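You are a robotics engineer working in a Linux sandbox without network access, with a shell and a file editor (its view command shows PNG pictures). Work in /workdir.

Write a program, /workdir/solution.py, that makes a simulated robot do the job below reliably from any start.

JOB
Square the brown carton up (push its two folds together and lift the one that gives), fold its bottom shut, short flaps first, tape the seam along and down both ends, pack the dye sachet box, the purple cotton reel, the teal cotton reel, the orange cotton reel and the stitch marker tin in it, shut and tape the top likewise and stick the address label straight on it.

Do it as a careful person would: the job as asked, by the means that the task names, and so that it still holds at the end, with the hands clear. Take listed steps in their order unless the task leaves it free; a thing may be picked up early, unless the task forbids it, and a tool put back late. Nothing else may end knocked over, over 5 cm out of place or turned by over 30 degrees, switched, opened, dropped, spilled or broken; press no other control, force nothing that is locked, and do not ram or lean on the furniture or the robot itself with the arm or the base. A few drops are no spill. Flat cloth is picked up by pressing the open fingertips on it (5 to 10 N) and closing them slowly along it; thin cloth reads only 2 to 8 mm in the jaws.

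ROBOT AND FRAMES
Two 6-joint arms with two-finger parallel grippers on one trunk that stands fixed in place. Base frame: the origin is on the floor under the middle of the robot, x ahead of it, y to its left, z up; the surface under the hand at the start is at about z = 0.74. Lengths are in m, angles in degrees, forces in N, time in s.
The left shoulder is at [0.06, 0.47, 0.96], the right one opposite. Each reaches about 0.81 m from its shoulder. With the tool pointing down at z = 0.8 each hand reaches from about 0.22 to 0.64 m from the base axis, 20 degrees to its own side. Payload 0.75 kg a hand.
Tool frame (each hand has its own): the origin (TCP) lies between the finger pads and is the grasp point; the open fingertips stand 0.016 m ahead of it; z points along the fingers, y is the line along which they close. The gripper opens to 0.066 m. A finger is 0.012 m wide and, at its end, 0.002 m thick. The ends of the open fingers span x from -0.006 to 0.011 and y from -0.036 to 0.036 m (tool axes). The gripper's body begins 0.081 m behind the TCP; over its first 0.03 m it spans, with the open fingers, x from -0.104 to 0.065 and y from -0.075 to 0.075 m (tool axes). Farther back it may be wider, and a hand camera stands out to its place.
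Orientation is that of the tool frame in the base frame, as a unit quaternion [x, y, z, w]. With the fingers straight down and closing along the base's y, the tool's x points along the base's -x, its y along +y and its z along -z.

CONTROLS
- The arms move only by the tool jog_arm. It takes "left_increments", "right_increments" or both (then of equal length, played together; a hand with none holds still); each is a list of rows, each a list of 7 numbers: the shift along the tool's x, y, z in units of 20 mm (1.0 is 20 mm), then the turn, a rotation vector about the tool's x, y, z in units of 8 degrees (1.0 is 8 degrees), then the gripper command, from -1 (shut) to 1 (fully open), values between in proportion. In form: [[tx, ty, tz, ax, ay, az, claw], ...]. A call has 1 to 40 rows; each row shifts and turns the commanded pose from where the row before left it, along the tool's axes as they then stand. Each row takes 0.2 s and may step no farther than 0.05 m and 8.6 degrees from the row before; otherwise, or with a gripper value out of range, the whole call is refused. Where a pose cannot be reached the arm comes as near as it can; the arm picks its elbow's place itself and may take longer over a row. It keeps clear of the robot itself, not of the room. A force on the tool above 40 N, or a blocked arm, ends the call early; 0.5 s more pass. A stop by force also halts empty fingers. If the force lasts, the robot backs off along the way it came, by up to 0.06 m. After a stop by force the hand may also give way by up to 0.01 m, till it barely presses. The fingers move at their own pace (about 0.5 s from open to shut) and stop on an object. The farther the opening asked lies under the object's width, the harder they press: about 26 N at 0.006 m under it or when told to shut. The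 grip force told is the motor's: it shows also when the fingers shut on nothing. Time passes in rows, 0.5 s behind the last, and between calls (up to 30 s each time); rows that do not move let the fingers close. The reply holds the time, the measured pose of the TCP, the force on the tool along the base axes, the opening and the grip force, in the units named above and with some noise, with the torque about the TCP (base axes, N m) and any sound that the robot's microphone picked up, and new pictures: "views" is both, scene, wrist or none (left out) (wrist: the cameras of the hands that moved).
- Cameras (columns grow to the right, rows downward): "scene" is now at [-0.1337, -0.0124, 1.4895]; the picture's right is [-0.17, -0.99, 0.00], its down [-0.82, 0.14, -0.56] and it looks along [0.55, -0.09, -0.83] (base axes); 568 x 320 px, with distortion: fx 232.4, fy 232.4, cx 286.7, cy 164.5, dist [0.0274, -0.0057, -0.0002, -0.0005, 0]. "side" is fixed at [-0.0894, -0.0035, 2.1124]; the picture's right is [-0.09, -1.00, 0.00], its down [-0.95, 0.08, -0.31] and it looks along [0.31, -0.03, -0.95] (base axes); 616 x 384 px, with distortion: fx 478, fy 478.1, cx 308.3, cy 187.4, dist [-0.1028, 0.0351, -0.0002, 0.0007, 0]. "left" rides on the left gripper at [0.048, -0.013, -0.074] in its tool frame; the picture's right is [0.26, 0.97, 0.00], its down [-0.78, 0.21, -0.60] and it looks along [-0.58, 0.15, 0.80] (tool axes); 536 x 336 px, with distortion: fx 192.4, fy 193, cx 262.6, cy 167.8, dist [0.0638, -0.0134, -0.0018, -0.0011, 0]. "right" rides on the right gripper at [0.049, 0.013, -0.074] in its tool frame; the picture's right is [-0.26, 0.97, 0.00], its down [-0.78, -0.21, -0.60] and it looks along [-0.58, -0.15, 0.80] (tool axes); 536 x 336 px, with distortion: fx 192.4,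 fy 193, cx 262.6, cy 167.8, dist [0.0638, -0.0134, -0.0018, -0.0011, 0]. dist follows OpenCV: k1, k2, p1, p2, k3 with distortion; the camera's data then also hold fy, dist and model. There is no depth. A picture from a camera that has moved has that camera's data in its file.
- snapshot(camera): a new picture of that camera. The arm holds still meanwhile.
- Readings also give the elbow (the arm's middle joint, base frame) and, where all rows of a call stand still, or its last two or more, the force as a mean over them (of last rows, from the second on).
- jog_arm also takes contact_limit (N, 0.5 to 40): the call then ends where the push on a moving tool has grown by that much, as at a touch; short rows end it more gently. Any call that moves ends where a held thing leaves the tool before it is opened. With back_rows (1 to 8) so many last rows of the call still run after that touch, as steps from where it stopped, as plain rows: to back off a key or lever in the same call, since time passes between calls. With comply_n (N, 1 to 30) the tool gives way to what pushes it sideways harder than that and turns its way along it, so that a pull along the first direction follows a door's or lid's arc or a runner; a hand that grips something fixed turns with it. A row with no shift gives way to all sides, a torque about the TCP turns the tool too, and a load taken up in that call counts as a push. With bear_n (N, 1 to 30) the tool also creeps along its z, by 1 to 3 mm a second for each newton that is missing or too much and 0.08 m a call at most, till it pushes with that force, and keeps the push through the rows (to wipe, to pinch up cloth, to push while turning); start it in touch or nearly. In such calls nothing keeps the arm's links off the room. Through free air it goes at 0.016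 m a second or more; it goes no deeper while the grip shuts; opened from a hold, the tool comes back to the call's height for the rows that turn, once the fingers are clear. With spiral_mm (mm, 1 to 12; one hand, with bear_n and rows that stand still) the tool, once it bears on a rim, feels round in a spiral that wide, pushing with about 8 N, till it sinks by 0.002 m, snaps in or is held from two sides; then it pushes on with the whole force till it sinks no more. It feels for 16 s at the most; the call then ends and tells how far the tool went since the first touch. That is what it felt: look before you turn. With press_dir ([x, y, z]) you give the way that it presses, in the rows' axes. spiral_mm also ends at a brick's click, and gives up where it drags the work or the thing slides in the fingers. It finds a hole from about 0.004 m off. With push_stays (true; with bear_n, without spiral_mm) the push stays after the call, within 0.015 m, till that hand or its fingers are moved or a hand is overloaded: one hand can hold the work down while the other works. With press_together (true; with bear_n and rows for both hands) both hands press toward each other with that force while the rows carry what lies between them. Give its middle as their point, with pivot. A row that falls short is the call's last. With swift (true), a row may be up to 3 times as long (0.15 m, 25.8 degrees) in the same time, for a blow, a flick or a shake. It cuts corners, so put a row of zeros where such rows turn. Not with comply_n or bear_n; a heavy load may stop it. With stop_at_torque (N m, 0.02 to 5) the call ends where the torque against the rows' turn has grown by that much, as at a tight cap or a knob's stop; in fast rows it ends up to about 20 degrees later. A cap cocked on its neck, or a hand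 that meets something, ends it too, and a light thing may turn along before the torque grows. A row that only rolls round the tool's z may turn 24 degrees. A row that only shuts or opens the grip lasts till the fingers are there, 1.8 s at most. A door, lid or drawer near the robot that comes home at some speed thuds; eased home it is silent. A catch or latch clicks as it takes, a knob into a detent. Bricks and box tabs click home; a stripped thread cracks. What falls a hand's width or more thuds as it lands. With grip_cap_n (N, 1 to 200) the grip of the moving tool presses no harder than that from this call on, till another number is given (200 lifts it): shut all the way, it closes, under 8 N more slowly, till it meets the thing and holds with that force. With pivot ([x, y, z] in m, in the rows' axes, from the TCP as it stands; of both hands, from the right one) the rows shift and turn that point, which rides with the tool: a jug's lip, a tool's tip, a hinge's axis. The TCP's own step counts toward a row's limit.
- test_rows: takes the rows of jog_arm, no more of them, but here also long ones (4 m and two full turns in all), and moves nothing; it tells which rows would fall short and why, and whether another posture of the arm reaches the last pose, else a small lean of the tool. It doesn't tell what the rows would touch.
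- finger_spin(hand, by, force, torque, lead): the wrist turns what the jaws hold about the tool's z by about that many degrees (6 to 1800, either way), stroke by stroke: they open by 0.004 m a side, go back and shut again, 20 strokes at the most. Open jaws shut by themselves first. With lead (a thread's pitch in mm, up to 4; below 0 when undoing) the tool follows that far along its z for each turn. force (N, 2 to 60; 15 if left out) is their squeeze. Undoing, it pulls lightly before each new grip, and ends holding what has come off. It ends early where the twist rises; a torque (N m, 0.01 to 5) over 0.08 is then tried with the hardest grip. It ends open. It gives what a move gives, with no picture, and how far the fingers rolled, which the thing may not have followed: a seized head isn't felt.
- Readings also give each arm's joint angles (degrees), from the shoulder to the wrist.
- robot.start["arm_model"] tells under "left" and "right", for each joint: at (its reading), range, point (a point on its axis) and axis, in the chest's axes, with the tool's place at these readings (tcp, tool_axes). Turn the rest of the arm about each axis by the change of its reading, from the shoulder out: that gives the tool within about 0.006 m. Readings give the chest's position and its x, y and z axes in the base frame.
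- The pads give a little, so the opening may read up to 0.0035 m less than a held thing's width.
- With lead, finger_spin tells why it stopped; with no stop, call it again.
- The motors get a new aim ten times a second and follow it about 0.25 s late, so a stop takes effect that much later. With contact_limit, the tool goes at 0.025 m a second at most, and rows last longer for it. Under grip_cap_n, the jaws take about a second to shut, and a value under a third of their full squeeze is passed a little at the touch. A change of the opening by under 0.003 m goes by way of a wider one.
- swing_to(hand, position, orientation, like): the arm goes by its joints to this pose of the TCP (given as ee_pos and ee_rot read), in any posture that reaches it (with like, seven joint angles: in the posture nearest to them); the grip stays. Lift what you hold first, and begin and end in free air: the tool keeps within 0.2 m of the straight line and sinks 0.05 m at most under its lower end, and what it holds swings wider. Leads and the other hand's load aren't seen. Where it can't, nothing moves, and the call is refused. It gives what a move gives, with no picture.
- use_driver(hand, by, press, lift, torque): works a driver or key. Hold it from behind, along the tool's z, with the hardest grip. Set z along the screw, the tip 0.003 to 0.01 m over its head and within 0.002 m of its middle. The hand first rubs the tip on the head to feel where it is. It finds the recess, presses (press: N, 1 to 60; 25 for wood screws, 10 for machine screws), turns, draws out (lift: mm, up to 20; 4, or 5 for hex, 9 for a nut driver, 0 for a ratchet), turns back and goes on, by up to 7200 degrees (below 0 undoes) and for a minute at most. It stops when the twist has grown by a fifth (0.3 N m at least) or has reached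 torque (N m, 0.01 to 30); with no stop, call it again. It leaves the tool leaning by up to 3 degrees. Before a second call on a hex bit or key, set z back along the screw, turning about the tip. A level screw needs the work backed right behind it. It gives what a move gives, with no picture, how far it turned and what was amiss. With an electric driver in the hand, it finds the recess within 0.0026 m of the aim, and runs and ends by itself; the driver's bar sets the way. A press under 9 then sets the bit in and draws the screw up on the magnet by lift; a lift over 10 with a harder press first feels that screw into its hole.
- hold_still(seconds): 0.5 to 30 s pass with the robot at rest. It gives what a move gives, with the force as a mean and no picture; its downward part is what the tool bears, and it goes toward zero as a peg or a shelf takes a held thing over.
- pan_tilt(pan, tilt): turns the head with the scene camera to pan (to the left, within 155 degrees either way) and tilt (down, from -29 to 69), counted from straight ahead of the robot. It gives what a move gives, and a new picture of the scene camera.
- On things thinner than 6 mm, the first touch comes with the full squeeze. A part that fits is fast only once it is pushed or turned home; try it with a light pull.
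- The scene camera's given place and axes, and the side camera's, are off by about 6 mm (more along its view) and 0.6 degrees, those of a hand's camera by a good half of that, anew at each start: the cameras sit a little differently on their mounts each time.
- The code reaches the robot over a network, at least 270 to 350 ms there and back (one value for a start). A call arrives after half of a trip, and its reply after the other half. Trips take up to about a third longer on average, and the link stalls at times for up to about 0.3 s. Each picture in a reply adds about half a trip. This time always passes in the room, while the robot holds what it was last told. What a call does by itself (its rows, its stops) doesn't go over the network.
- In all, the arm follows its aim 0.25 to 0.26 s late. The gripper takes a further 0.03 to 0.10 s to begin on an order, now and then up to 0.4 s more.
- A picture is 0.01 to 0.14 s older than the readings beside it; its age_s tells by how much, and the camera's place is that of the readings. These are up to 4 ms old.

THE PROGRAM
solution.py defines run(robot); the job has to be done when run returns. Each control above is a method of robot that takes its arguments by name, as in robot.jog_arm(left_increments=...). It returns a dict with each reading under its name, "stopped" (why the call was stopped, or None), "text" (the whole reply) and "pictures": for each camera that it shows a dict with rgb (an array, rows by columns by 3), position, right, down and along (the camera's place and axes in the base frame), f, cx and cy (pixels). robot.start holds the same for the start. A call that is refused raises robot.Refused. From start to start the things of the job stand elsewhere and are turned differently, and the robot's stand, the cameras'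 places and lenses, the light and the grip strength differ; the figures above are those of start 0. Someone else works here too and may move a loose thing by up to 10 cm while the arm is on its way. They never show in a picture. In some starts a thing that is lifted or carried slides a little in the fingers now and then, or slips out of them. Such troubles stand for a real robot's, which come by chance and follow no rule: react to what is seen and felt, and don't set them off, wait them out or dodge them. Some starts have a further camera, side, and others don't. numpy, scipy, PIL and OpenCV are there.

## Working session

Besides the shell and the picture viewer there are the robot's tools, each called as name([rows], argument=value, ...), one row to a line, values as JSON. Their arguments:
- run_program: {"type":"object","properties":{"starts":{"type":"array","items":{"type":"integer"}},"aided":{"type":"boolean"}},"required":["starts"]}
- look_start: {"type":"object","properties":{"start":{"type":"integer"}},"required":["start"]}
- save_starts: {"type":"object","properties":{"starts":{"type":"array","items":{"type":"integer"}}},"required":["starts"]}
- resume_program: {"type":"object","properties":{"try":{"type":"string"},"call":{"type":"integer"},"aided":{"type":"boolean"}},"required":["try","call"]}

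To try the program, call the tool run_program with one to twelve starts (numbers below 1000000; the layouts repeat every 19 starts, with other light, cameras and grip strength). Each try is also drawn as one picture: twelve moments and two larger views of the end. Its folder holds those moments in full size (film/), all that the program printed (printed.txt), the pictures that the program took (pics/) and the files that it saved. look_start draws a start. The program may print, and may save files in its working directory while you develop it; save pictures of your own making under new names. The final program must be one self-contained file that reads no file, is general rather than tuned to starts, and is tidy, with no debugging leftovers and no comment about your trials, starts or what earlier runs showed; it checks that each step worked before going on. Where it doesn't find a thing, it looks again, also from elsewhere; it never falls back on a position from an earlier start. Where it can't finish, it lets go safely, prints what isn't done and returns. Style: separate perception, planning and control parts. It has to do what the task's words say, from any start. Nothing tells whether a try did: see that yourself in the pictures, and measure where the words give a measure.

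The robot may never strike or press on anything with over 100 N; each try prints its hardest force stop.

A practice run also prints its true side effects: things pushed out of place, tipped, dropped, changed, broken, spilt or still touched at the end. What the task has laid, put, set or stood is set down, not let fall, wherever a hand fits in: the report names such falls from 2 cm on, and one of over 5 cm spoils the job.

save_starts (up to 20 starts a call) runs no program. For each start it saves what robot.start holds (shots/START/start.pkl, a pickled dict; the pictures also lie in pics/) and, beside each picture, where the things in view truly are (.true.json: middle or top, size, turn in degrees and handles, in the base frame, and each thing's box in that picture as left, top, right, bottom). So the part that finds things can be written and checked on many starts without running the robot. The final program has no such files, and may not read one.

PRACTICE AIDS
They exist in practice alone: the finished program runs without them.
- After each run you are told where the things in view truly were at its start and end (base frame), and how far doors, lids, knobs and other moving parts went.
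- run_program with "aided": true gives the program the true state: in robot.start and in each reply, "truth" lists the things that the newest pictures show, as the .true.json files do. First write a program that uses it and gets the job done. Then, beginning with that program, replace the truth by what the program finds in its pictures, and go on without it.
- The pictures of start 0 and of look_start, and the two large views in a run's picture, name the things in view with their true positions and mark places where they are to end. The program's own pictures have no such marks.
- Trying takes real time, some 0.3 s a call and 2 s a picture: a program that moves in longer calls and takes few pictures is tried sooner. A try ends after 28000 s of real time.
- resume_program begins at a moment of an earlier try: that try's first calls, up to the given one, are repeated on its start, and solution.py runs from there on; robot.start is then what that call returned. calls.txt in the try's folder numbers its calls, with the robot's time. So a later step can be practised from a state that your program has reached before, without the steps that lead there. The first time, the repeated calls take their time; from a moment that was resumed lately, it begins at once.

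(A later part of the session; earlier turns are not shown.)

```bash
cd /workdir; sed -n 350,680p dev/src/3_planning.py
```

```text
    return shift(z=max(ITEMS[name][2] - 0.018, 0.01)) @ DOWN @ turn(Y, tilt) @ shift(z=-FINGERTIP)


def hover(pose):
    """Where the hand's camera has a thing in view before it is taken."""
    return pose @ shift(z=-HOVER)


def wide_enough(name):
    """The opening with which the fingers go round a thing."""
    return min(ITEMS[name][1] + 0.016, FULL_OPENING)


def grasp_ease(pose, opening, obstacles):
    """1 or more where the left hand has room enough to come, take a thing and lift it; negative where it cannot."""
    margin = path_margin("left", [hover(pose), pose, shift(z=0.06) @ pose])
    if margin < 0:
        return margin
    hand = hand_points(opening)
    passed = np.vstack([apply(step, hand) for step in (pose, pose @ shift(z=-0.03), hover(pose), shift(z=0.03) @ pose, shift(z=0.06) @ pose)])
    above_table = apply(pose, hand[hand[:, 2] < -0.04])[:, 2].min() - TABLE - 0.012
    return min(min(clearance(passed, obstacles), above_table) / 0.005, margin / 4)


def item_grasp(name, place, tilt, obstacles):
    """The pose that takes a thing with the most room for the left hand and its joints, and its ease."""
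    yaws = (0, 180) if name in TURNS else range(0, 360, 15)
    poses = [place @ turn(Z, yaw) @ item_grip(name, tilt) for yaw in yaws]
    return max(((pose, min(grasp_ease(pose, wide_enough(name), obstacles), 4)) for pose in poses),
               key=lambda entry: entry[1] - abs(joints_for("left", entry[0])[5]) / 400)


def packing_pose(carton, name):
    along, across, height, yaw, tilt = SLOTS[name]
    return carton.pose @ placed(along, across, height - WALL / 2 - CARD / 2, yaw) @ item_grip(name, tilt)


# ---- Taping --------------------------------------------------------------------------
# The right hand draws the gun from the carton's +x end to its -x end.

GUN_WEIGHT, GUN_CENTRE = 4.5, np.array([0.03, 0.0, 0.0])


def handle_grip(slant):
    """The TCP's pose in the gun's frame, the fingers slanted towards the roller."""
    return aimed((-0.055, GUN_HANDLE[1], -0.008), sin(slant) * X - cos(slant) * Z, X)


# Lifted, the gun sinks in the fingers until its handle lies against the hand.
HANGING_GRIP = handle_grip(49)


def gun_grasp(place, obstacles):
    """The TCP's pose on the lying gun that is nearest to the hanging grip."""
    for slant, askew in sorted(grid((44, 35, 25, 15, 5), (0, -5, 5, -10, 10, -14, 14)), key=lambda pair: 2 * abs(pair[1]) - pair[0]):
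        grip = handle_grip(slant)
        pose = place @ shift(z=GUN_SIZE[2] / 2) @ placed(*origin(grip), askew) @ shift(*-origin(grip)) @ grip
        if path_margin("right", between(shift(z=0.17) @ pose, pose, 8)) > 3 and clearance(apply(pose, hand_points()), obstacles) > 0.012:
            return pose
    raise Unreachable("the right hand cannot grasp the tape gun")


def gun_load(grip):
    def drum(centre, radius, half, count):
        return np.array([centre + (radius * cos(angle), radius * sin(angle), side)
                         for angle in np.arange(count) * 360 / count for side in (-half, half)])

    outline = np.vstack([grid((-0.15, -0.1), (-0.028, -0.006), (-0.016, 0.016)), drum(GUN_HUB, ROLL_RADIUS, 0.025, 12),
                         drum(GUN_ROLLER, ROLLER_RADIUS, 0.028, 6), [(0.09, -0.052, -0.029)]])
    return Load(GUN_WEIGHT, apply(inverse(grip), GUN_CENTRE), apply(inverse(grip), outline))


def roller_goal(rim, grip, along, height, lean, push=(0.0, 0.0), aside=0.0):
    """The roller's axle across the seam; the handle leans forward from upright; push is along and up."""
    gun = aimed((along, aside, height), -Y, sin(lean) * X - cos(lean) * Z) @ shift(*-GUN_ROLLER)
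    return Goal(gun @ grip, np.array([push[0], 0, push[1]]), apply(inverse(grip), GUN_ROLLER)).within(rim)


def roller_goals(rim, grip, stages):
    return [roller_goal(rim, grip, *stage) for stage in stages]


TAPE_BESIDE = (0.12, 0.03, 0, (0, 0), -0.16)
TAPE_READY = [(0.145, -0.01, 0, (0, 0), -0.11), (0.145, -0.035, -2)]
TAPE_FAR_WALL = [(0.135, -0.045, -4), (0.128, -0.045, -4, (-9, 0)), (0.128, 0.0, -4, (-9, 0))]
TAPE_FAR_HALF = [(0.127, 0.012, -2, (-5, 0)), (0.122, 0.022, 2, (-1, 0)), (0.104, 0.02, 6), (0.102, 0.015, 8, (-1, -10)),
                 (0.06, 0.015, 14, (-1, -10)), (0.0, 0.015, 16, (-1, -10))]
TAPE_NEAR_HALF = [(-0.115, 0.015, 20, (-1, -10)), (-0.14, 0.012, 26, (0, -3))]
TAPE_NEAR_WALL = [(-0.145, 0.005, 45), (-0.138, -0.003, 50), (-0.128, -0.003, 52, (9, -1)), (-0.128, -0.044, 52, (9, 0))]
TAPE_CUT = [(-0.126, -0.052, 38, (12, 0))]
TAPE_LEAVE = [(-0.135, -0.05, 40), (-0.15, -0.04, 40), (-0.15, 0.05, 35)]


def press_goal(rim, point, inward, lean, force):
    """The open fingertips side by side on the shut flaps."""
    pose = fingertips(point + FINGER_WIDTH / 2 * sin(lean) * Z, sin(lean) * inward - cos(lean) * Z, -inward)
    return Goal(pose, -force * Z, FINGERTIP * Z, FULL_OPENING).within(rim)


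def seam_hold(rim):
    """Holds both long flaps down near the end where the tape finishes."""
    return [press_goal(rim, np.array([-0.075, 0, height]), X, 45, force)
            for height, force in ((0.1, 0), (0.06, 0), (0.0, 16))]


def side_hold(rim):
    """Holds the carton beside the gun's way."""
    return [press_goal(rim, np.array([-0.01, aside, height]), -Y, 50, force)
            for aside, height, force in ((0.09, 0.05, 0), (0.06, 0.015, 0), (0.06, 0.0, 20))]


# ---- The label -----------------------------------------------------------------------
# Its frame has x from the end that stands out of the feeder to the other end.

LABEL_ON_RIM = shift(y=0.03)
PINCHED = 0.014 - LABEL_LENGTH / 2


def label_goals(frame, askew, stages):
    """The left hand's fingers above one another; a stage gives their tips' place along and above the label, their pitch and the opening."""
    return [Goal(shift(along, 0, height) @ turn(Z, askew) @ fingertips((0, 0, 0), cos(pitch) * X - sin(pitch) * Z, Y), opening=opening).within(frame)
            for along, height, pitch, opening in stages]


LABEL_APPROACH = [(PINCHED - 0.04, 0.06, 15, 0.02), (PINCHED - 0.03, 0, 15, 0.02)]
LABEL_PINCH = [(PINCHED, 0, 15, 0.02)] + [(PINCHED, 0, 15, 0.0)] * 4
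LABEL_PEEL = [(PINCHED - 0.005, 0.02, 15, 0.0), (PINCHED - 0.01, 0.05, 15, 0.0), (PINCHED - 0.03, 0.11, 15, 0.0)]
LABEL_ARRIVE = [(-0.034, 0.1, 15, 0.0), (-0.034, 0.06, 15, 0.0)]
LABEL_LAY = [(-0.034, 0.044, 15, 0.0), (-0.039, 0.03, 17, 0.0), (-0.0425, 0.016, 21, 0.0), (PINCHED, 0.007, 26, 0.0)]
LABEL_LEAVE = [(PINCHED, 0.01, 26, 0.008)] * 3 + [(-0.085, 0.012, 26, 0.008), (-0.11, 0.06, 26, 0.008)]
LABEL_LOAD = Load(0.0, np.zeros(3), grid((-0.038, 0.038), (0, -0.03), (0.06, 0.11)))


def smoothing_goals(frame, stages):
    """The right hand's fingertips side by side on the label; a stage gives their place, their force and the opening."""
    return [replace(press_goal(frame, np.array([along, 0, height]), -X, 25, force), opening=opening)
            for along, height, force, opening in stages]


SMOOTH_READY = [(0.11, 0.07, 0, 0.045)]
SMOOTH_HOLD = [(0.02, 0.04, 0, 0.045), (0.02, 0.012, 0, 0.045), (0.02, 0, 20, 0.045)]


# ---- Choosing the places of the work -------------------------------------------------

@dataclass(frozen=True)
class Sweep:
    """What some work needs round its place: the hands' poses, and points that hands, gun and carton pass through."""
    paths: list
    points: np.ndarray

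    @classmethod
    def of(cls, cartons, *works, held=()):
        """Each work is a path of goals for one hand or both; held lists the points of what the right one holds in the last."""
        paths, points = [], [place_points(carton.panels(), *edge_points(carton.panels(), 0.02)[:2]) for carton in cartons]
        for work in works:
            for side, goals in work.items():
                paths.append((side, [goal.pose for goal in goals]))
                for row in straight_rows({side: goals[0]}, {side: goals}, (0.03, 12))[side]:
                    points.append(apply(row.pose, hand_points(row.opening or 0.0)))
                    if work is works[-1] and len(held):
                        points.append(apply(row.pose, held))
        points = np.vstack(points)
        return cls(paths, points[np.unique(np.round(points / 0.012), axis=0, return_index=True)[1]])

    def margin(self, place):
        return min(path_margin(side, [place @ pose for pose in poses]) for side, poses in self.paths)

    def room(self, place, obstacles):
        return clearance(apply(place, self.points), obstacles)


@cache
def squaring_sweep():
    bed = np.eye(4)
    tube = lying_carton(bed, 87)
    return Sweep.of([lying_carton(bed, skew) for skew in (FLAT_SKEW, 45, 87)],
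                    fold_goals(bed, FOLD_APPROACH + FOLD_PRISE + FOLD_OVERBEND + FOLD_LEAVE),
                    wall_goals(standing_up(tube, tube)[0]))


def on_table(upper, lower):
    """The standing carton, in the frame of its place."""
    carton = replace(standing_carton(np.eye(4), lower), upper=upper)
    return replace(carton, pose=shift(z=-TABLE) @ carton.pose)


@cache
def packing_sweep():
    tube, upright, spread = on_table((0,) * 4, (0,) * 4), on_table((0,) * 4, SHUT), on_table((-80, 0, -80, 0), SHUT)
    slots = [{"left": [Goal(shift(z=height) @ packing_pose(upright, name)) for height in (0.09, 0)]} for name in ITEMS]
    return Sweep.of([tube, upright, spread], wall_goals(standing_up(tube, tube)[3]), wall_goals(turning_upright(upright, upright)[3]),
                    spreading_goals(upright.rim, sum(long_flap_spread(), [])), *slots,
                    *(short_flap_goals(sum(short_flap_fold(carton.rim), [])) for carton in (tube, upright)))


@cache
def taping_sweep(bottom_up):
    carton = on_table(SHUT, (0,) * 4 if bottom_up else SHUT)
    rim, label = carton.rim, carton.rim @ LABEL_ON_RIM
    works = [short_flap_goals(short_flap_carry(rim, rim)[1]), long_flap_goals(rim, sum(long_flap_fold(0 if bottom_up else -37), [])),
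             {"left": seam_hold(rim)}, {"left": side_hold(rim)}]
    if bottom_up:
        works.append(wall_goals(turning_upright(carton, carton)[0]))
    else:
        works += [{"left": label_goals(label, 0, LABEL_ARRIVE + LABEL_LAY + LABEL_LEAVE)}, {"right": smoothing_goals(label, SMOOTH_READY + SMOOTH_HOLD)}]
    stages = [TAPE_BESIDE] + TAPE_READY + TAPE_FAR_WALL + TAPE_FAR_HALF + TAPE_NEAR_HALF + TAPE_NEAR_WALL + TAPE_CUT + TAPE_LEAVE
    return Sweep.of([carton], *works, {"right": roller_goals(rim, HANGING_GRIP, stages)}, held=gun_load(HANGING_GRIP).points)


def flat_outline(bed):
    return apply(bed, grid(np.linspace(0.001 - HALF_LENGTH, 2 * HALF_WIDTH + HALF_LENGTH, 20), np.linspace(-1, 1, 14) * (WALL / 2 + FLAP), (CARD,)))


def footprint(place):
    return apply(place, grid(np.linspace(-1, 1, 12) * HALF_LENGTH, np.linspace(-1, 1, 9) * HALF_WIDTH, (0.02,)))


def best_place(sweep, candidates, fixed, cost):
    """The place at the least cost among those that leave the joints and the sweep the most room."""
    def merit(place):
        ease = min(sweep.margin(place) / 6, 1)
        return -np.inf if ease < 0 else min(ease, sweep.room(place, fixed) / 0.018) - cost(place)
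    best = max(candidates, key=merit)
    if sweep.margin(best) < 0:
        raise Unreachable("there is no place on the table where both arms can work")
    return best


def places_on(xs, ys, yaws):
    return [placed(x, y, TABLE, yaw) for x, y, yaw in grid(xs, ys, yaws)]


@dataclass(frozen=True)
class Stations:
    """Where the carton is squared, where it is stood and packed, and where its bottom and its top are taped."""
    bed: np.ndarray
    pack: np.ndarray
    bottom: np.ndarray
    top: np.ndarray

    def busy(self, bed=None):
        """The points near the table that the work passes through; bed is where the carton lies, if it still does."""
        points = [apply(self.pack, packing_sweep().points), apply(self.bottom, taping_sweep(True).points)]
        points += [footprint(place) for place in between(self.pack, self.bottom, 6)]
        if bed is not None:
            points += [apply(self.bed, squaring_sweep().points), flat_outline(blend(bed, self.bed, 0.5)), flat_outline(self.bed)]
        points = np.vstack(points)
        return points[points[:, 2] < TABLE + REEL[2] + 0.015]


def choose_bed(bed, places):
    """Where the flat carton is best squared: where it lies, if that will do."""
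    fixed = bulks(places, *ITEMS) + [BASE_PLATE]
    beds = [bed] + places_on(np.arange(0.315, 0.45, 0.01), np.arange(-0.19, 0.06, 0.02), (-90,))
    return best_place(squaring_sweep(), beds, fixed, lambda place: 0.45 * (place is not bed) + 0.5 * apart(place, bed)[0])


def choose_stations(bed, places, table):
    fixed = bulks(places, *ITEMS) + [BASE_PLATE]

    def overhang(place):
        return max(0.0, table.corners()[:, 0].min() - footprint(place)[:, 0].min())

    pack = best_place(packing_sweep(), places_on(np.arange(0.28, 0.345, 0.01), np.arange(-0.03, 0.025, 0.01), (-97, -90, -84)), fixed,
                      lambda place: 4 * overhang(place) + 2 * origin(place)[1])
    candidates = places_on(np.arange(0.31, 0.365, 0.005), np.arange(-0.115, -0.05, 0.01), (-42, -39, -36, -33))
    bottom, top = (best_place(taping_sweep(bottom_up), candidates, fixed, lambda place: overhang(place) + origin(place)[1])
                   for bottom_up in (True, False))
    return Stations(choose_bed(bed, places), pack, bottom, top)


# ---- Moving things out of the way ----------------------------------------------------

@dataclass(frozen=True)
class Clearing:
    """Plans where the things wait: out of the busy points, and where they can be taken for packing."""
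    busy: np.ndarray
    table: Box
    carton: Box
    open_carton: Box

    def misplaced(self, places):
        """The things that cannot stay where they are."""
        return [name for name in ITEMS if name in places and not self.fine(name, places)]

    def fine(self, name, places):
        packed = list(ITEMS)[:list(ITEMS).index(name) + 1]
        around = bulks(places, *packed) + [BASE_PLATE, self.open_carton]
        return clearance(self.busy, bulk(name, places[name])) > 0.01 and item_grasp(name, places[name], SLOTS[name][4], around)[1] >= 1.2

    def spots(self, name, places):
        """Free places for a thing: first those with room all round, and of them the nearest."""
        near, left = self.table.corners()[:, 0].min(), self.table.corners()[:, 1].max()
        others, spots = bulks(places, name) + [self.carton], []
        for spot in places_on(np.arange(near + 0.015, 0.6, 0.015), np.arange(left - 0.03, 0, -0.015), (0, 45, 90, 135) if name in TURNS else (0,)):
            outline = apply(spot, grid((-1, 0, 1), (-1, 0, 1), (0.5,)) * ITEMS[name] * (0.5, 0.5, 1))
            gaps = np.array([clearance(self.busy, bulk(name, spot)) - 0.018, clearance(outline, others) - 0.008,
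                             left - outline[:, 1].max(), outline[:, 0].min() - near + 0.015])
            if gaps.min() > 0:
                spots.append((np.minimum(gaps, 0.022).sum() - 0.03 * length(origin(spot) - (0.35, 0.2, TABLE)), spot))
        return [spot for _, spot in sorted(spots, key=lambda entry: -entry[0])]

    def move(self, name, places):
        """The hand's tilt and the place with which a thing can be moved and is then fine, and the ease of taking it."""
        around = bulks(places, name) + [BASE_PLATE, self.carton]
        eases = {tilt: min(item_grasp(name, places[name], tilt, around)[1], 2) for tilt in (0, -12, 12, -24, 24, -35, 35, -45)}
        tilts = [tilt for tilt in sorted(eases, key=lambda tilt: -eases[tilt]) if eases[tilt] > 0]
        good = [other for other in ITEMS if other in places and other != name and self.fine(other, places)]
        for spot in self.spots(name, places)[:80] if tilts else []:
            after = {**places, name: spot}
            if all(self.fine(other, after) for other in [name] + good if length(origin(after[other]) - origin(spot)) < 0.16):
                for tilt in tilts[:3]:
                    if item_grasp(name, spot, tilt, around)[1] >= 1.2:
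                        return tilt, spot, eases[tilt]
        return None

    def next_move(self, places):
        """The name, the hand's tilt and the new place of the thing to move next; None if none need or can be."""
        best = None
        for name in self.misplaced(places):
            move = self.move(name, places)
            if move is not None and (best is None or move[2] > best[3]):
                best = (name, *move)
                if move[2] >= 2:
                    break
        return best and best[:3]
```

```bash
cd /workdir; cat dev/src/4_control.py dev/src/5_job.py
```

```text
# ======================================================================================
# Control
# ======================================================================================

# The joints are soft: degrees by which they give way under the arm's own weight, under
# friction, and for each newton metre that the tool exerts.
SAG = np.array([0.0, 1.68, 1.8, 5.9, 1.14, 0.0])
FRICTION = np.array([0.16, 0.21, 0.17, 0.17, 0.14, 0.12])
LOAD_FRICTION = np.array([0.0, 0.97, 0.71, 0.0, 1.3, 0.0])
SOFTNESS = np.array([0.74, 0.2, 0.2, 0.7, 0.3, 4.0])

ROW_SHIFT, ROW_TURN, CALL_ROWS = 0.02, 8.0, 40
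LONGEST_ROW = (0.048, 8.3)


def lever(axes, points, place, force):
    """The torque about each joint of a force at a place."""
    return np.sum(np.cross(place - points, force) * axes, axis=1)


class Hand:
    """One arm: where it is meant to be, and the command that brings its soft joints there."""

    def __init__(self, side):
        self.side = side
        self.offsets = np.zeros(6)
        self.goal = None
        self.joints = None
        self.commanded = None
        self.sense = np.zeros(6)
        self.trim = np.zeros(6)
        self.load = None

    def yield_of(self, joints, goal):
        """Degrees by which each joint stays behind its command, and its band of friction."""
        pose, axes, points = chain(self.side, joints)
        weight = (1.155 * lever(axes, points, points[2], -Z) * (np.arange(6) < 2)
                  + 0.064 * lever(axes, points, points[3], -Z)
                  + lever(axes, points, points[3] + 0.1 * pose[:3, 2], -Z))
        torque = lever(axes, points, apply(pose, goal.contact), goal.push)
        if self.load is not None:
            torque += lever(axes, points, apply(pose, self.load.centre), self.load.weight * Z)
        return SOFTNESS * torque - SAG * weight, FRICTION + LOAD_FRICTION * np.abs(weight)

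    def command(self, goal):
        """Makes a goal the present one and returns the pose to command for it."""
        joints = joints_for(self.side, goal.pose)
        self.sense = np.clip(self.sense + 5 * (joints - self.joints), -1, 1)
        self.goal, self.joints = goal, joints
        behind, friction = self.yield_of(joints, goal)
        return tool_pose(self.side, joints - self.offsets + behind + self.sense * friction + self.trim)


class Arms:
    """Moves both arms along paths of goals, given in true base coordinates."""

    def __init__(self, robot):
        self.robot = robot
        self.reading = robot.start
        self.hands = {side: Hand(side) for side in SIDES}
        self.sounds = []
        for side, hand in self.hands.items():
            hand.goal = Goal(self.pose(side), opening=FULL_OPENING)
            self._adopt_reading(side)

    # ---- Readings

    def read_pose(self, side):
        pose = shift(*self.reading[f"{side}_ee_pos"])
        pose[:3, :3] = Rotation.from_quat(self.reading[f"{side}_ee_rot"]).as_matrix()
        return pose

    def pose(self, side):
        """Where the TCP truly is."""
        return tool_pose(side, joints_for(side, self.read_pose(side)) + self.hands[side].offsets)

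    def goal(self, side):
        return self.hands[side].goal

    def opening(self, side):
        return self.reading[f"{side}_opening"]

    def torque(self, side):
        return np.array(self.reading[f"{side}_wrist_torque"])

    def snapshot(self, camera):
        """A new picture, and the joint readings of the arm that carries its camera."""
        reply = self.robot.snapshot(camera=camera)
        joints = joints_for(camera, self.read_pose(camera)) if camera in SIDES else None
        return reply["pictures"][camera], joints

    # ---- Moves

    def turn_head(self, pan, tilt):
        self._call(self.robot.pan_tilt, pan=pan, tilt=tilt)

    def wait(self, seconds):
        self._call(self.robot.hold_still, seconds=seconds)

    def swing(self, side, pose):
        """Lets the robot find its own way through free air to a pose."""
        hand = self.hands[side]
        hand.joints, hand.sense, hand.trim = joints_for(side, pose), np.zeros(6), np.zeros(6)
        target = hand.command(Goal(pose, opening=hand.goal.opening))
        self._call(self.robot.swing_to, hand=side, position=origin(target).tolist(),
                   orientation=Rotation.from_matrix(target[:3, :3]).as_quat().tolist(),
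                   like=np.insert(hand.joints, 2, 0.0).tolist())
        hand.commanded = target

    def move(self, pace=BRISK, **paths):
        """Moves one hand or both in straight lines through the given goals or poses."""
        self._play(straight_rows({side: self.goal(side) for side in paths}, paths, pace))

    def travel(self, obstacles, **poses):
        """Moves one hand or both by their joints, round the obstacles and a hand that stays."""
        for side, hand in self.hands.items():
            if side in poses:
                hand.trim = np.zeros(6)
            else:
                obstacles = obstacles + hand_bulk(hand.goal.pose) + (hand.load.bulk(hand.goal.pose) if hand.load else [])
        self._play({side: joint_rows(side, self.goal(side), pose, obstacles, self.hands[side].load)
                    for side, pose in poses.items()})

    def grip(self, rows=4, **openings):
        self._play({side: [replace(self.goal(side), opening=opening)] * rows for side, opening in openings.items()})

    def settle(self, *sides, within=0.0025):
        """Trims the commands of hands in free air until they read as being at their goals."""
        for _ in range(3):
            off = [side for side in sides if apart(self.pose(side), self.goal(side).pose)[0] > within]
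            if not off:
                return
            for side in off:
                hand = self.hands[side]
                error = np.clip(hand.joints - joints_for(side, self.pose(side)), -1.5, 1.5)
                hand.trim += error
                hand.sense = np.where(np.abs(error) > 0.05, np.sign(error), hand.sense)
            self._play({side: [self.goal(side)] * 2 for side in off})

    def _adopt_reading(self, side):
        """Takes the pose that a hand reads as its goal and command."""
        hand = self.hands[side]
        hand.goal = Goal(self.pose(side), opening=hand.goal.opening)
        hand.joints, hand.commanded = joints_for(side, hand.goal.pose), self.read_pose(side)
        hand.sense, hand.trim = np.zeros(6), np.zeros(6)

    def _call(self, control, **arguments):
        try:
            self.reading = control(**arguments)
        except self.robot.Refused as refusal:
            raise Unreachable(f"the robot refused a move ({refusal})") from refusal
        for line in self.reading["text"].splitlines():
            if line.startswith("heard:"):
                self.sounds += [sound.strip() for sound in line[len("heard:"):].split(",")]

    def _play(self, rows):
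        """Plays one goal per row for each hand, split further where the robot's limits ask for it."""
        for side, goals in rows.items():
            check_path(side, [goal.pose for goal in goals], self.hands[side].joints)
        increments = {side: [] for side in rows}
        for index in range(max(map(len, rows.values()))):
            goals = {side: path[min(index, len(path) - 1)] for side, path in rows.items()}
            spans = {side: (self.hands[side].commanded, self.hands[side].command(goal)) for side, goal in goals.items()}
            parts = int(max(np.max(np.divide(apart(*span), LONGEST_ROW)) for span in spans.values())) + 1
            for side, (start, end) in spans.items():
                stops = [blend(start, end, part / parts) for part in range(parts + 1)]
                for step in (inverse(a) @ b for a, b in itertools.pairwise(stops)):
                    claw = np.clip(2 * goals[side].opening / FULL_OPENING - 1, -1, 1)
                    increments[side].append([*origin(step) / ROW_SHIFT, *twist(step) / ROW_TURN, claw])
                self.hands[side].commanded = end
        for first in range(0, len(increments[next(iter(rows))]), CALL_ROWS):
            self._call(self.robot.jog_arm, **{f"{side}_increments": np.array(table[first:first + CALL_ROWS]).tolist()
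                                              for side, table in increments.items()})
            if self.reading["stopped"] or "out of reach" in self.reading["text"]:
                self._recover()

    def _recover(self):
        """After a move that ended early, makes both hands stay where they are."""
        reason = self.reading["stopped"] or "a pose was out of reach"
        for side in SIDES:
            self._adopt_reading(side)
        for side in SIDES:
            try:
                self.swing(side, self.goal(side).pose)
            except Unreachable:
                self._adopt_reading(side)
        raise Stopped(reason)


# ======================================================================================
# The job
# ======================================================================================

HEAD = (-10.0, 52.0)
UNSEEN = [block(shift(0.4, 0, TABLE), (1.0, 2.0, 0.14))]
LOW_THINGS = block(shift(0.4, 0, TABLE), (1.0, 2.0, 0.05))


class Job:
    def __init__(self, robot):
        self.arms = Arms(robot)
        self.calibration = Calibration()
        self.carton = None
        self.places = {}
        self.pack_place = placed(0.29, 0.02, TABLE, -88)
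        self.tape_place = placed(0.33, -0.07, TABLE, -35)

    # ---- Looking

    def look(self, camera):
        return self.calibration.correct(Shot(camera, *self.arms.snapshot(camera)))

    def obstacles(self, *without):
        return bulks(self.places, *without) + [BASE_PLATE] + ([] if "carton" in without else [self.carton.bulk()])

    def travel(self, **poses):
        self.arms.travel(self.obstacles() + [LOW_THINGS], **poses)

    def approach(self, paths, pace=STEADY):
        """Takes both hands to the beginning of their paths and along them."""
        self.travel(**{side: path[0].pose for side, path in paths.items()})
        self.arms.grip(rows=2, **{side: path[0].opening for side, path in paths.items()})
        self.arms.move(pace, **paths)
        self.arms.settle(*paths)

    def observe_carton(self, flaps=10.0):
        """Looks at the carton with all three cameras and updates its model."""
        middle = origin(self.carton.pose)
        self.arms.grip(rows=1, left=FULL_OPENING, right=FULL_OPENING)
        for back in (0.06, -0.02):
            eyes = {side: [(middle[0] - back, middle[1] + out * OUTWARD[side], middle[2] + up)
                           for out, up in ((0.2, 0.22), (0.26, 0.24), (0.34, 0.26))] for side in SIDES}
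            self.travel(**{side: lookout(side, middle, eyes[side], self.obstacles(), self.arms.goal(side).pose) for side in SIDES})
            carton = locate_carton([self.look(camera) for camera in SIDES + ("scene",)], self.carton, flaps)
            if carton is not None:
                say("   carton", origin(carton.pose), round(heading(carton.pose), 1), round(carton.skew, 1), np.round(carton.upper))  #DEV
                self.carton = carton
                return
        raise Failure("the carton is not to be seen as it should be")

    def survey(self):
        arms = self.arms
        for side in SIDES:
            arms.swing(side, HOME[side])
        arms.grip(rows=1, left=FULL_OPENING, right=FULL_OPENING)
        arms.turn_head(*HEAD)
        shots = [self.look("scene")]
        self.calibration.balance(shots)
        flat = search_carton([self.calibration.correct(shots[0])], lying_carton(placed(0.35, -0.1, TABLE, -90)), 0.25, range(-40, 41, 4))
        middle, views = origin(flat.pose), {}
        for side in SIDES:
            beside = np.array([0.38, middle[1] + 0.37 * OUTWARD[side], TABLE])
            poses = calibration_poses(side, middle + 0.04 * OUTWARD[side] * Y)
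            for pose in poses + [lookout(side, beside, [beside + (-0.1, 0, 0.32)], UNSEEN)]:
                arms.travel(UNSEEN, **{side: pose})
                shots.append(self.look(side))
            views[side] = [shots[0], shots[-1]]
            arms.travel(UNSEEN, **{side: HOME[side]})
        self.calibration.balance(shots)
        self.carton, misfits = self.calibration.solve(shots, flat)
        for side in SIDES:
            arms.hands[side].offsets = self.calibration.offsets[side]
        y = origin(self.carton.bed())[1]
        for name in ("leaflet", "address label", "tape gun", *sorted(ITEMS, key=lambda name: "reel" not in name)):
            centre, radius = {"leaflet": ((0.55, y - 0.07), 0.15), "tape gun": ((0.42, y - 0.42), 0.2)}.get(name, ((0.38, y + 0.32), 0.3))
            place = find(views["right" if name == "tape gun" else "left"], name, centre, radius, [grown(box, 0.012) for box in self.obstacles()])
            say("   ", name, None if place is None else (origin(place)[:2], round(heading(place))))  #DEV
            if place is not None:
                self.places[name] = place

    # ---- The carton

    def fingertip_gap(self):
        left, right = (apply(self.arms.pose(side), self.arms.goal(side).contact) for side in SIDES)
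        wanted = [apply(self.arms.goal(side).pose, self.arms.goal(side).contact) for side in SIDES]
        gap = length(right - left) - length(wanted[1] - wanted[0])
        say("   gap", round(gap, 4))  #DEV
        return gap

    def square(self):
        bed = self.carton.bed()
        self.approach(fold_goals(bed, FOLD_APPROACH))
        self.arms.move(GENTLE, **fold_goals(bed, FOLD_PRISE))
        self.fingertip_gap()
        self.arms.move((0.008, 3), **fold_goals(bed, FOLD_OVERBEND))
        self.arms.move(STEADY, **fold_goals(bed, FOLD_LEAVE))
        self.carton = lying_carton(bed, 82)
        self.observe_carton(flaps=0.1)

    def turn_over(self, stages):
        approach, squeeze, carry, release = map(wall_goals, stages)
        self.approach(approach)
        self.arms.move(GENTLE, **squeeze)
        self.fingertip_gap()
        self.arms.move(STEADY, **carry)
        self.fingertip_gap()
        self.arms.move(GENTLE, **release)

    def stand_up(self):
        standing = replace(standing_carton(self.pack_place), skew=self.carton.skew)
        self.turn_over(standing_up(self.carton, standing))
        self.carton = standing
        self.observe_carton(flaps=3)

    def turn_upright(self):
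        upright = replace(standing_carton(self.pack_place, SHUT), skew=180 - self.carton.skew)
        self.turn_over(turning_upright(self.carton, upright))
        self.carton = upright
        self.observe_carton(flaps=3)

    def fold_short_flaps(self):
        rim = self.carton.rim
        approach, sweep, pinch = map(short_flap_goals, short_flap_fold(rim))
        self.approach(approach)
        self.arms.move((0.01, 3), **sweep)
        self.arms.move(GENTLE, **pinch)
        moved = replace(self.carton, pose=self.tape_place, upper=(self.carton.upper[0], 98, self.carton.upper[2], 98)).resting()
        carry, release = map(short_flap_goals, short_flap_carry(rim, moved.rim))
        self.arms.move((0.01, 3), **carry)
        self.arms.move(STEADY, **release)
        self.carton = moved
        self.observe_carton(flaps=5)

    def bend_long_flaps(self, goals, stages, rest):
        approach, bend, back = (goals(self.carton.rim, part) for part in stages)
        self.approach(approach)
        self.arms.move(GENTLE, **bend)
        self.arms.move(STEADY, **back)
        self.carton = replace(self.carton, upper=(rest, self.carton.upper[1], rest, self.carton.upper[3]))
        self.observe_carton()

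    def fold_long_flaps(self):
        self.bend_long_flaps(long_flap_goals, long_flap_fold(min(self.carton.upper[::2])), 46)

    def spread_long_flaps(self):
        self.bend_long_flaps(spreading_goals, long_flap_spread(), -37)

    # ---- Loose things

    def hover_over(self, name, side, plan_grasp, ahead=0.0):
        """Brings a hand over a thing until it sees it where it was expected; returns the grasp."""
        for _ in range(4):
            expected = self.places[name]
            self.travel(**{side: shift(*ahead * expected[:3, 0] + (HOVER + ahead) * Z) @ plan_grasp(expected)})
            place = find([self.look(side)], name, origin(expected), 0.12, self.obstacles(name))
            say("   ", name, None if place is None else (origin(place)[:2], round(heading(place))))  #DEV
            if place is not None:
                self.places[name] = place
                if apart(place, expected)[0] < 0.02:
                    return plan_grasp(place)
        raise Failure(f"the {name} is not to be seen")

    def pack(self, name):
        arms = self.arms
        grasp = self.hover_over(name, "left", lambda place: item_grasp(name, place, SLOTS[name][4], self.obstacles(name)))
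        arms.move(STEADY, left=[shift(z=0.06) @ grasp, shift(z=0.03) @ grasp])
        arms.move(GENTLE, left=grasp)
        arms.grip(left=0.0)
        del self.places[name]
        arms.move(STEADY, left=shift(z=HOVER) @ grasp)
        pose = packing_pose(self.carton, name)
        arms.hands["left"].load = Load(0.3, np.zeros(3), grid((-0.04, 0.04), (-0.025, 0.025), (0.04,)))
        self.travel(left=shift(z=TABLE + 0.23 - pose[2, 3]) @ pose)
        arms.move(STEADY, left=shift(z=0.03) @ pose)
        arms.move(GENTLE, left=pose)
        arms.grip(left=ITEMS[name][1] + 0.008)
        arms.hands["left"].load = None
        arms.move(STEADY, left=shift(z=0.09) @ pose)
        self.look("left")  #DEV
        say("   ", [(t["name"][:6], np.round(apply(inverse(self.carton.pose), np.array(t["centre"]) + (-0.003, -0.002, 0)) * 1000 + (0, 0, 52)).astype(int).tolist(), t.get("tilt")) for t in self.arms.robot.last.get("truth", []) if t["name"] in ITEMS and t["name"] not in self.places])  #DEV
        arms.move(STEADY, left=Goal(shift(z=TABLE + 0.23 - pose[2, 3]) @ pose, opening=FULL_OPENING))

    def pack_all(self):
        self.travel(right=HOME["right"])
        for name in ITEMS:
            self.pack(name)
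        self.observe_carton()

    # ---- Taping

    def take_gun(self):
        arms = self.arms
        self.gun_grasp = pose = self.hover_over("tape gun", "right", lambda place: gun_grasp(place, self.obstacles("tape gun")), 0.04)
        arms.move(STEADY, right=[shift(z=0.07) @ pose, shift(z=0.02) @ pose])
        arms.move(GENTLE, right=pose)
        arms.grip(right=0.0)
        self.gun_place, self.grip = self.places.pop("tape gun"), HANGING_GRIP
        arms.hands["right"].load = gun_load(self.grip)
        arms.move((0.01, 3), right=shift(z=0.17) @ pose)

    def put_gun_back(self):
        arms, pose = self.arms, self.gun_grasp
        self.travel(right=shift(z=0.17) @ pose)
        arms.move((0.01, 3), right=shift(z=0.01) @ pose)
        arms.hands["right"].load = None
        arms.move(GENTLE, right=pose)
        arms.grip(right=FULL_OPENING)
        arms.move(STEADY, right=shift(z=HOVER) @ pose)
        self.places["tape gun"] = self.gun_place

    def roll(self, stages, pace=GENTLE):
        self.arms.sounds.clear()
        self.arms.move(pace, right=roller_goals(self.carton.rim, self.grip, stages))
        gun_state(self)  #DEV
        return self.arms.sounds

    def ready_gun(self):
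        arms, rim = self.arms, self.carton.rim
        self.travel(right=roller_goal(rim, self.grip, *TAPE_BESIDE).pose)
        hold = seam_hold(rim)
        self.travel(left=hold[0].pose)
        arms.move(STEADY, left=hold[1])
        arms.move(GENTLE, left=hold[2])
        self.roll(TAPE_READY, STEADY)
        self.grip = locate_gun([self.look("left"), self.look("scene")], arms.pose("right"), self.grip)

    def tape_far_half(self):
        rim = self.carton.rim
        self.roll(TAPE_FAR_WALL)
        self.roll(TAPE_FAR_HALF)
        up = seam_hold(rim)[1]
        self.arms.move(STEADY, left=replace(up, pose=shift(*rim[:3, :3] @ (-0.02, 0, 0)) @ up.pose))
        self.carton = replace(self.carton, upper=SHUT)
        self.travel(left=side_hold(rim)[0].pose)
        self.arms.move(STEADY, left=side_hold(rim))

    def tape_near_half(self):
        rim = self.carton.rim
        self.roll(TAPE_NEAR_HALF)
        self.roll(TAPE_NEAR_WALL)
        self.roll(TAPE_CUT)
        self.roll(TAPE_LEAVE, STEADY)
        self.travel(right=roller_goal(rim, self.grip, *TAPE_BESIDE).pose)
        self.arms.move(STEADY, left=side_hold(rim)[::-1])
        self.put_gun_back()
        self.observe_carton(flaps=0.1)

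    def steps(self):
        return [("survey", self.survey), ("square", self.square), ("stand", self.stand_up), ("short", self.fold_short_flaps),
                ("long", self.fold_long_flaps), ("take", self.take_gun), ("ready", self.ready_gun), ("far", self.tape_far_half),
                ("near", self.tape_near_half), ("flip", self.turn_upright), ("spread", self.spread_long_flaps), ("pack", self.pack_all),
                ("short", self.fold_short_flaps), ("long", self.fold_long_flaps), ("take", self.take_gun), ("ready", self.ready_gun), ("far", self.tape_far_half),
                ("near", self.tape_near_half)]
```

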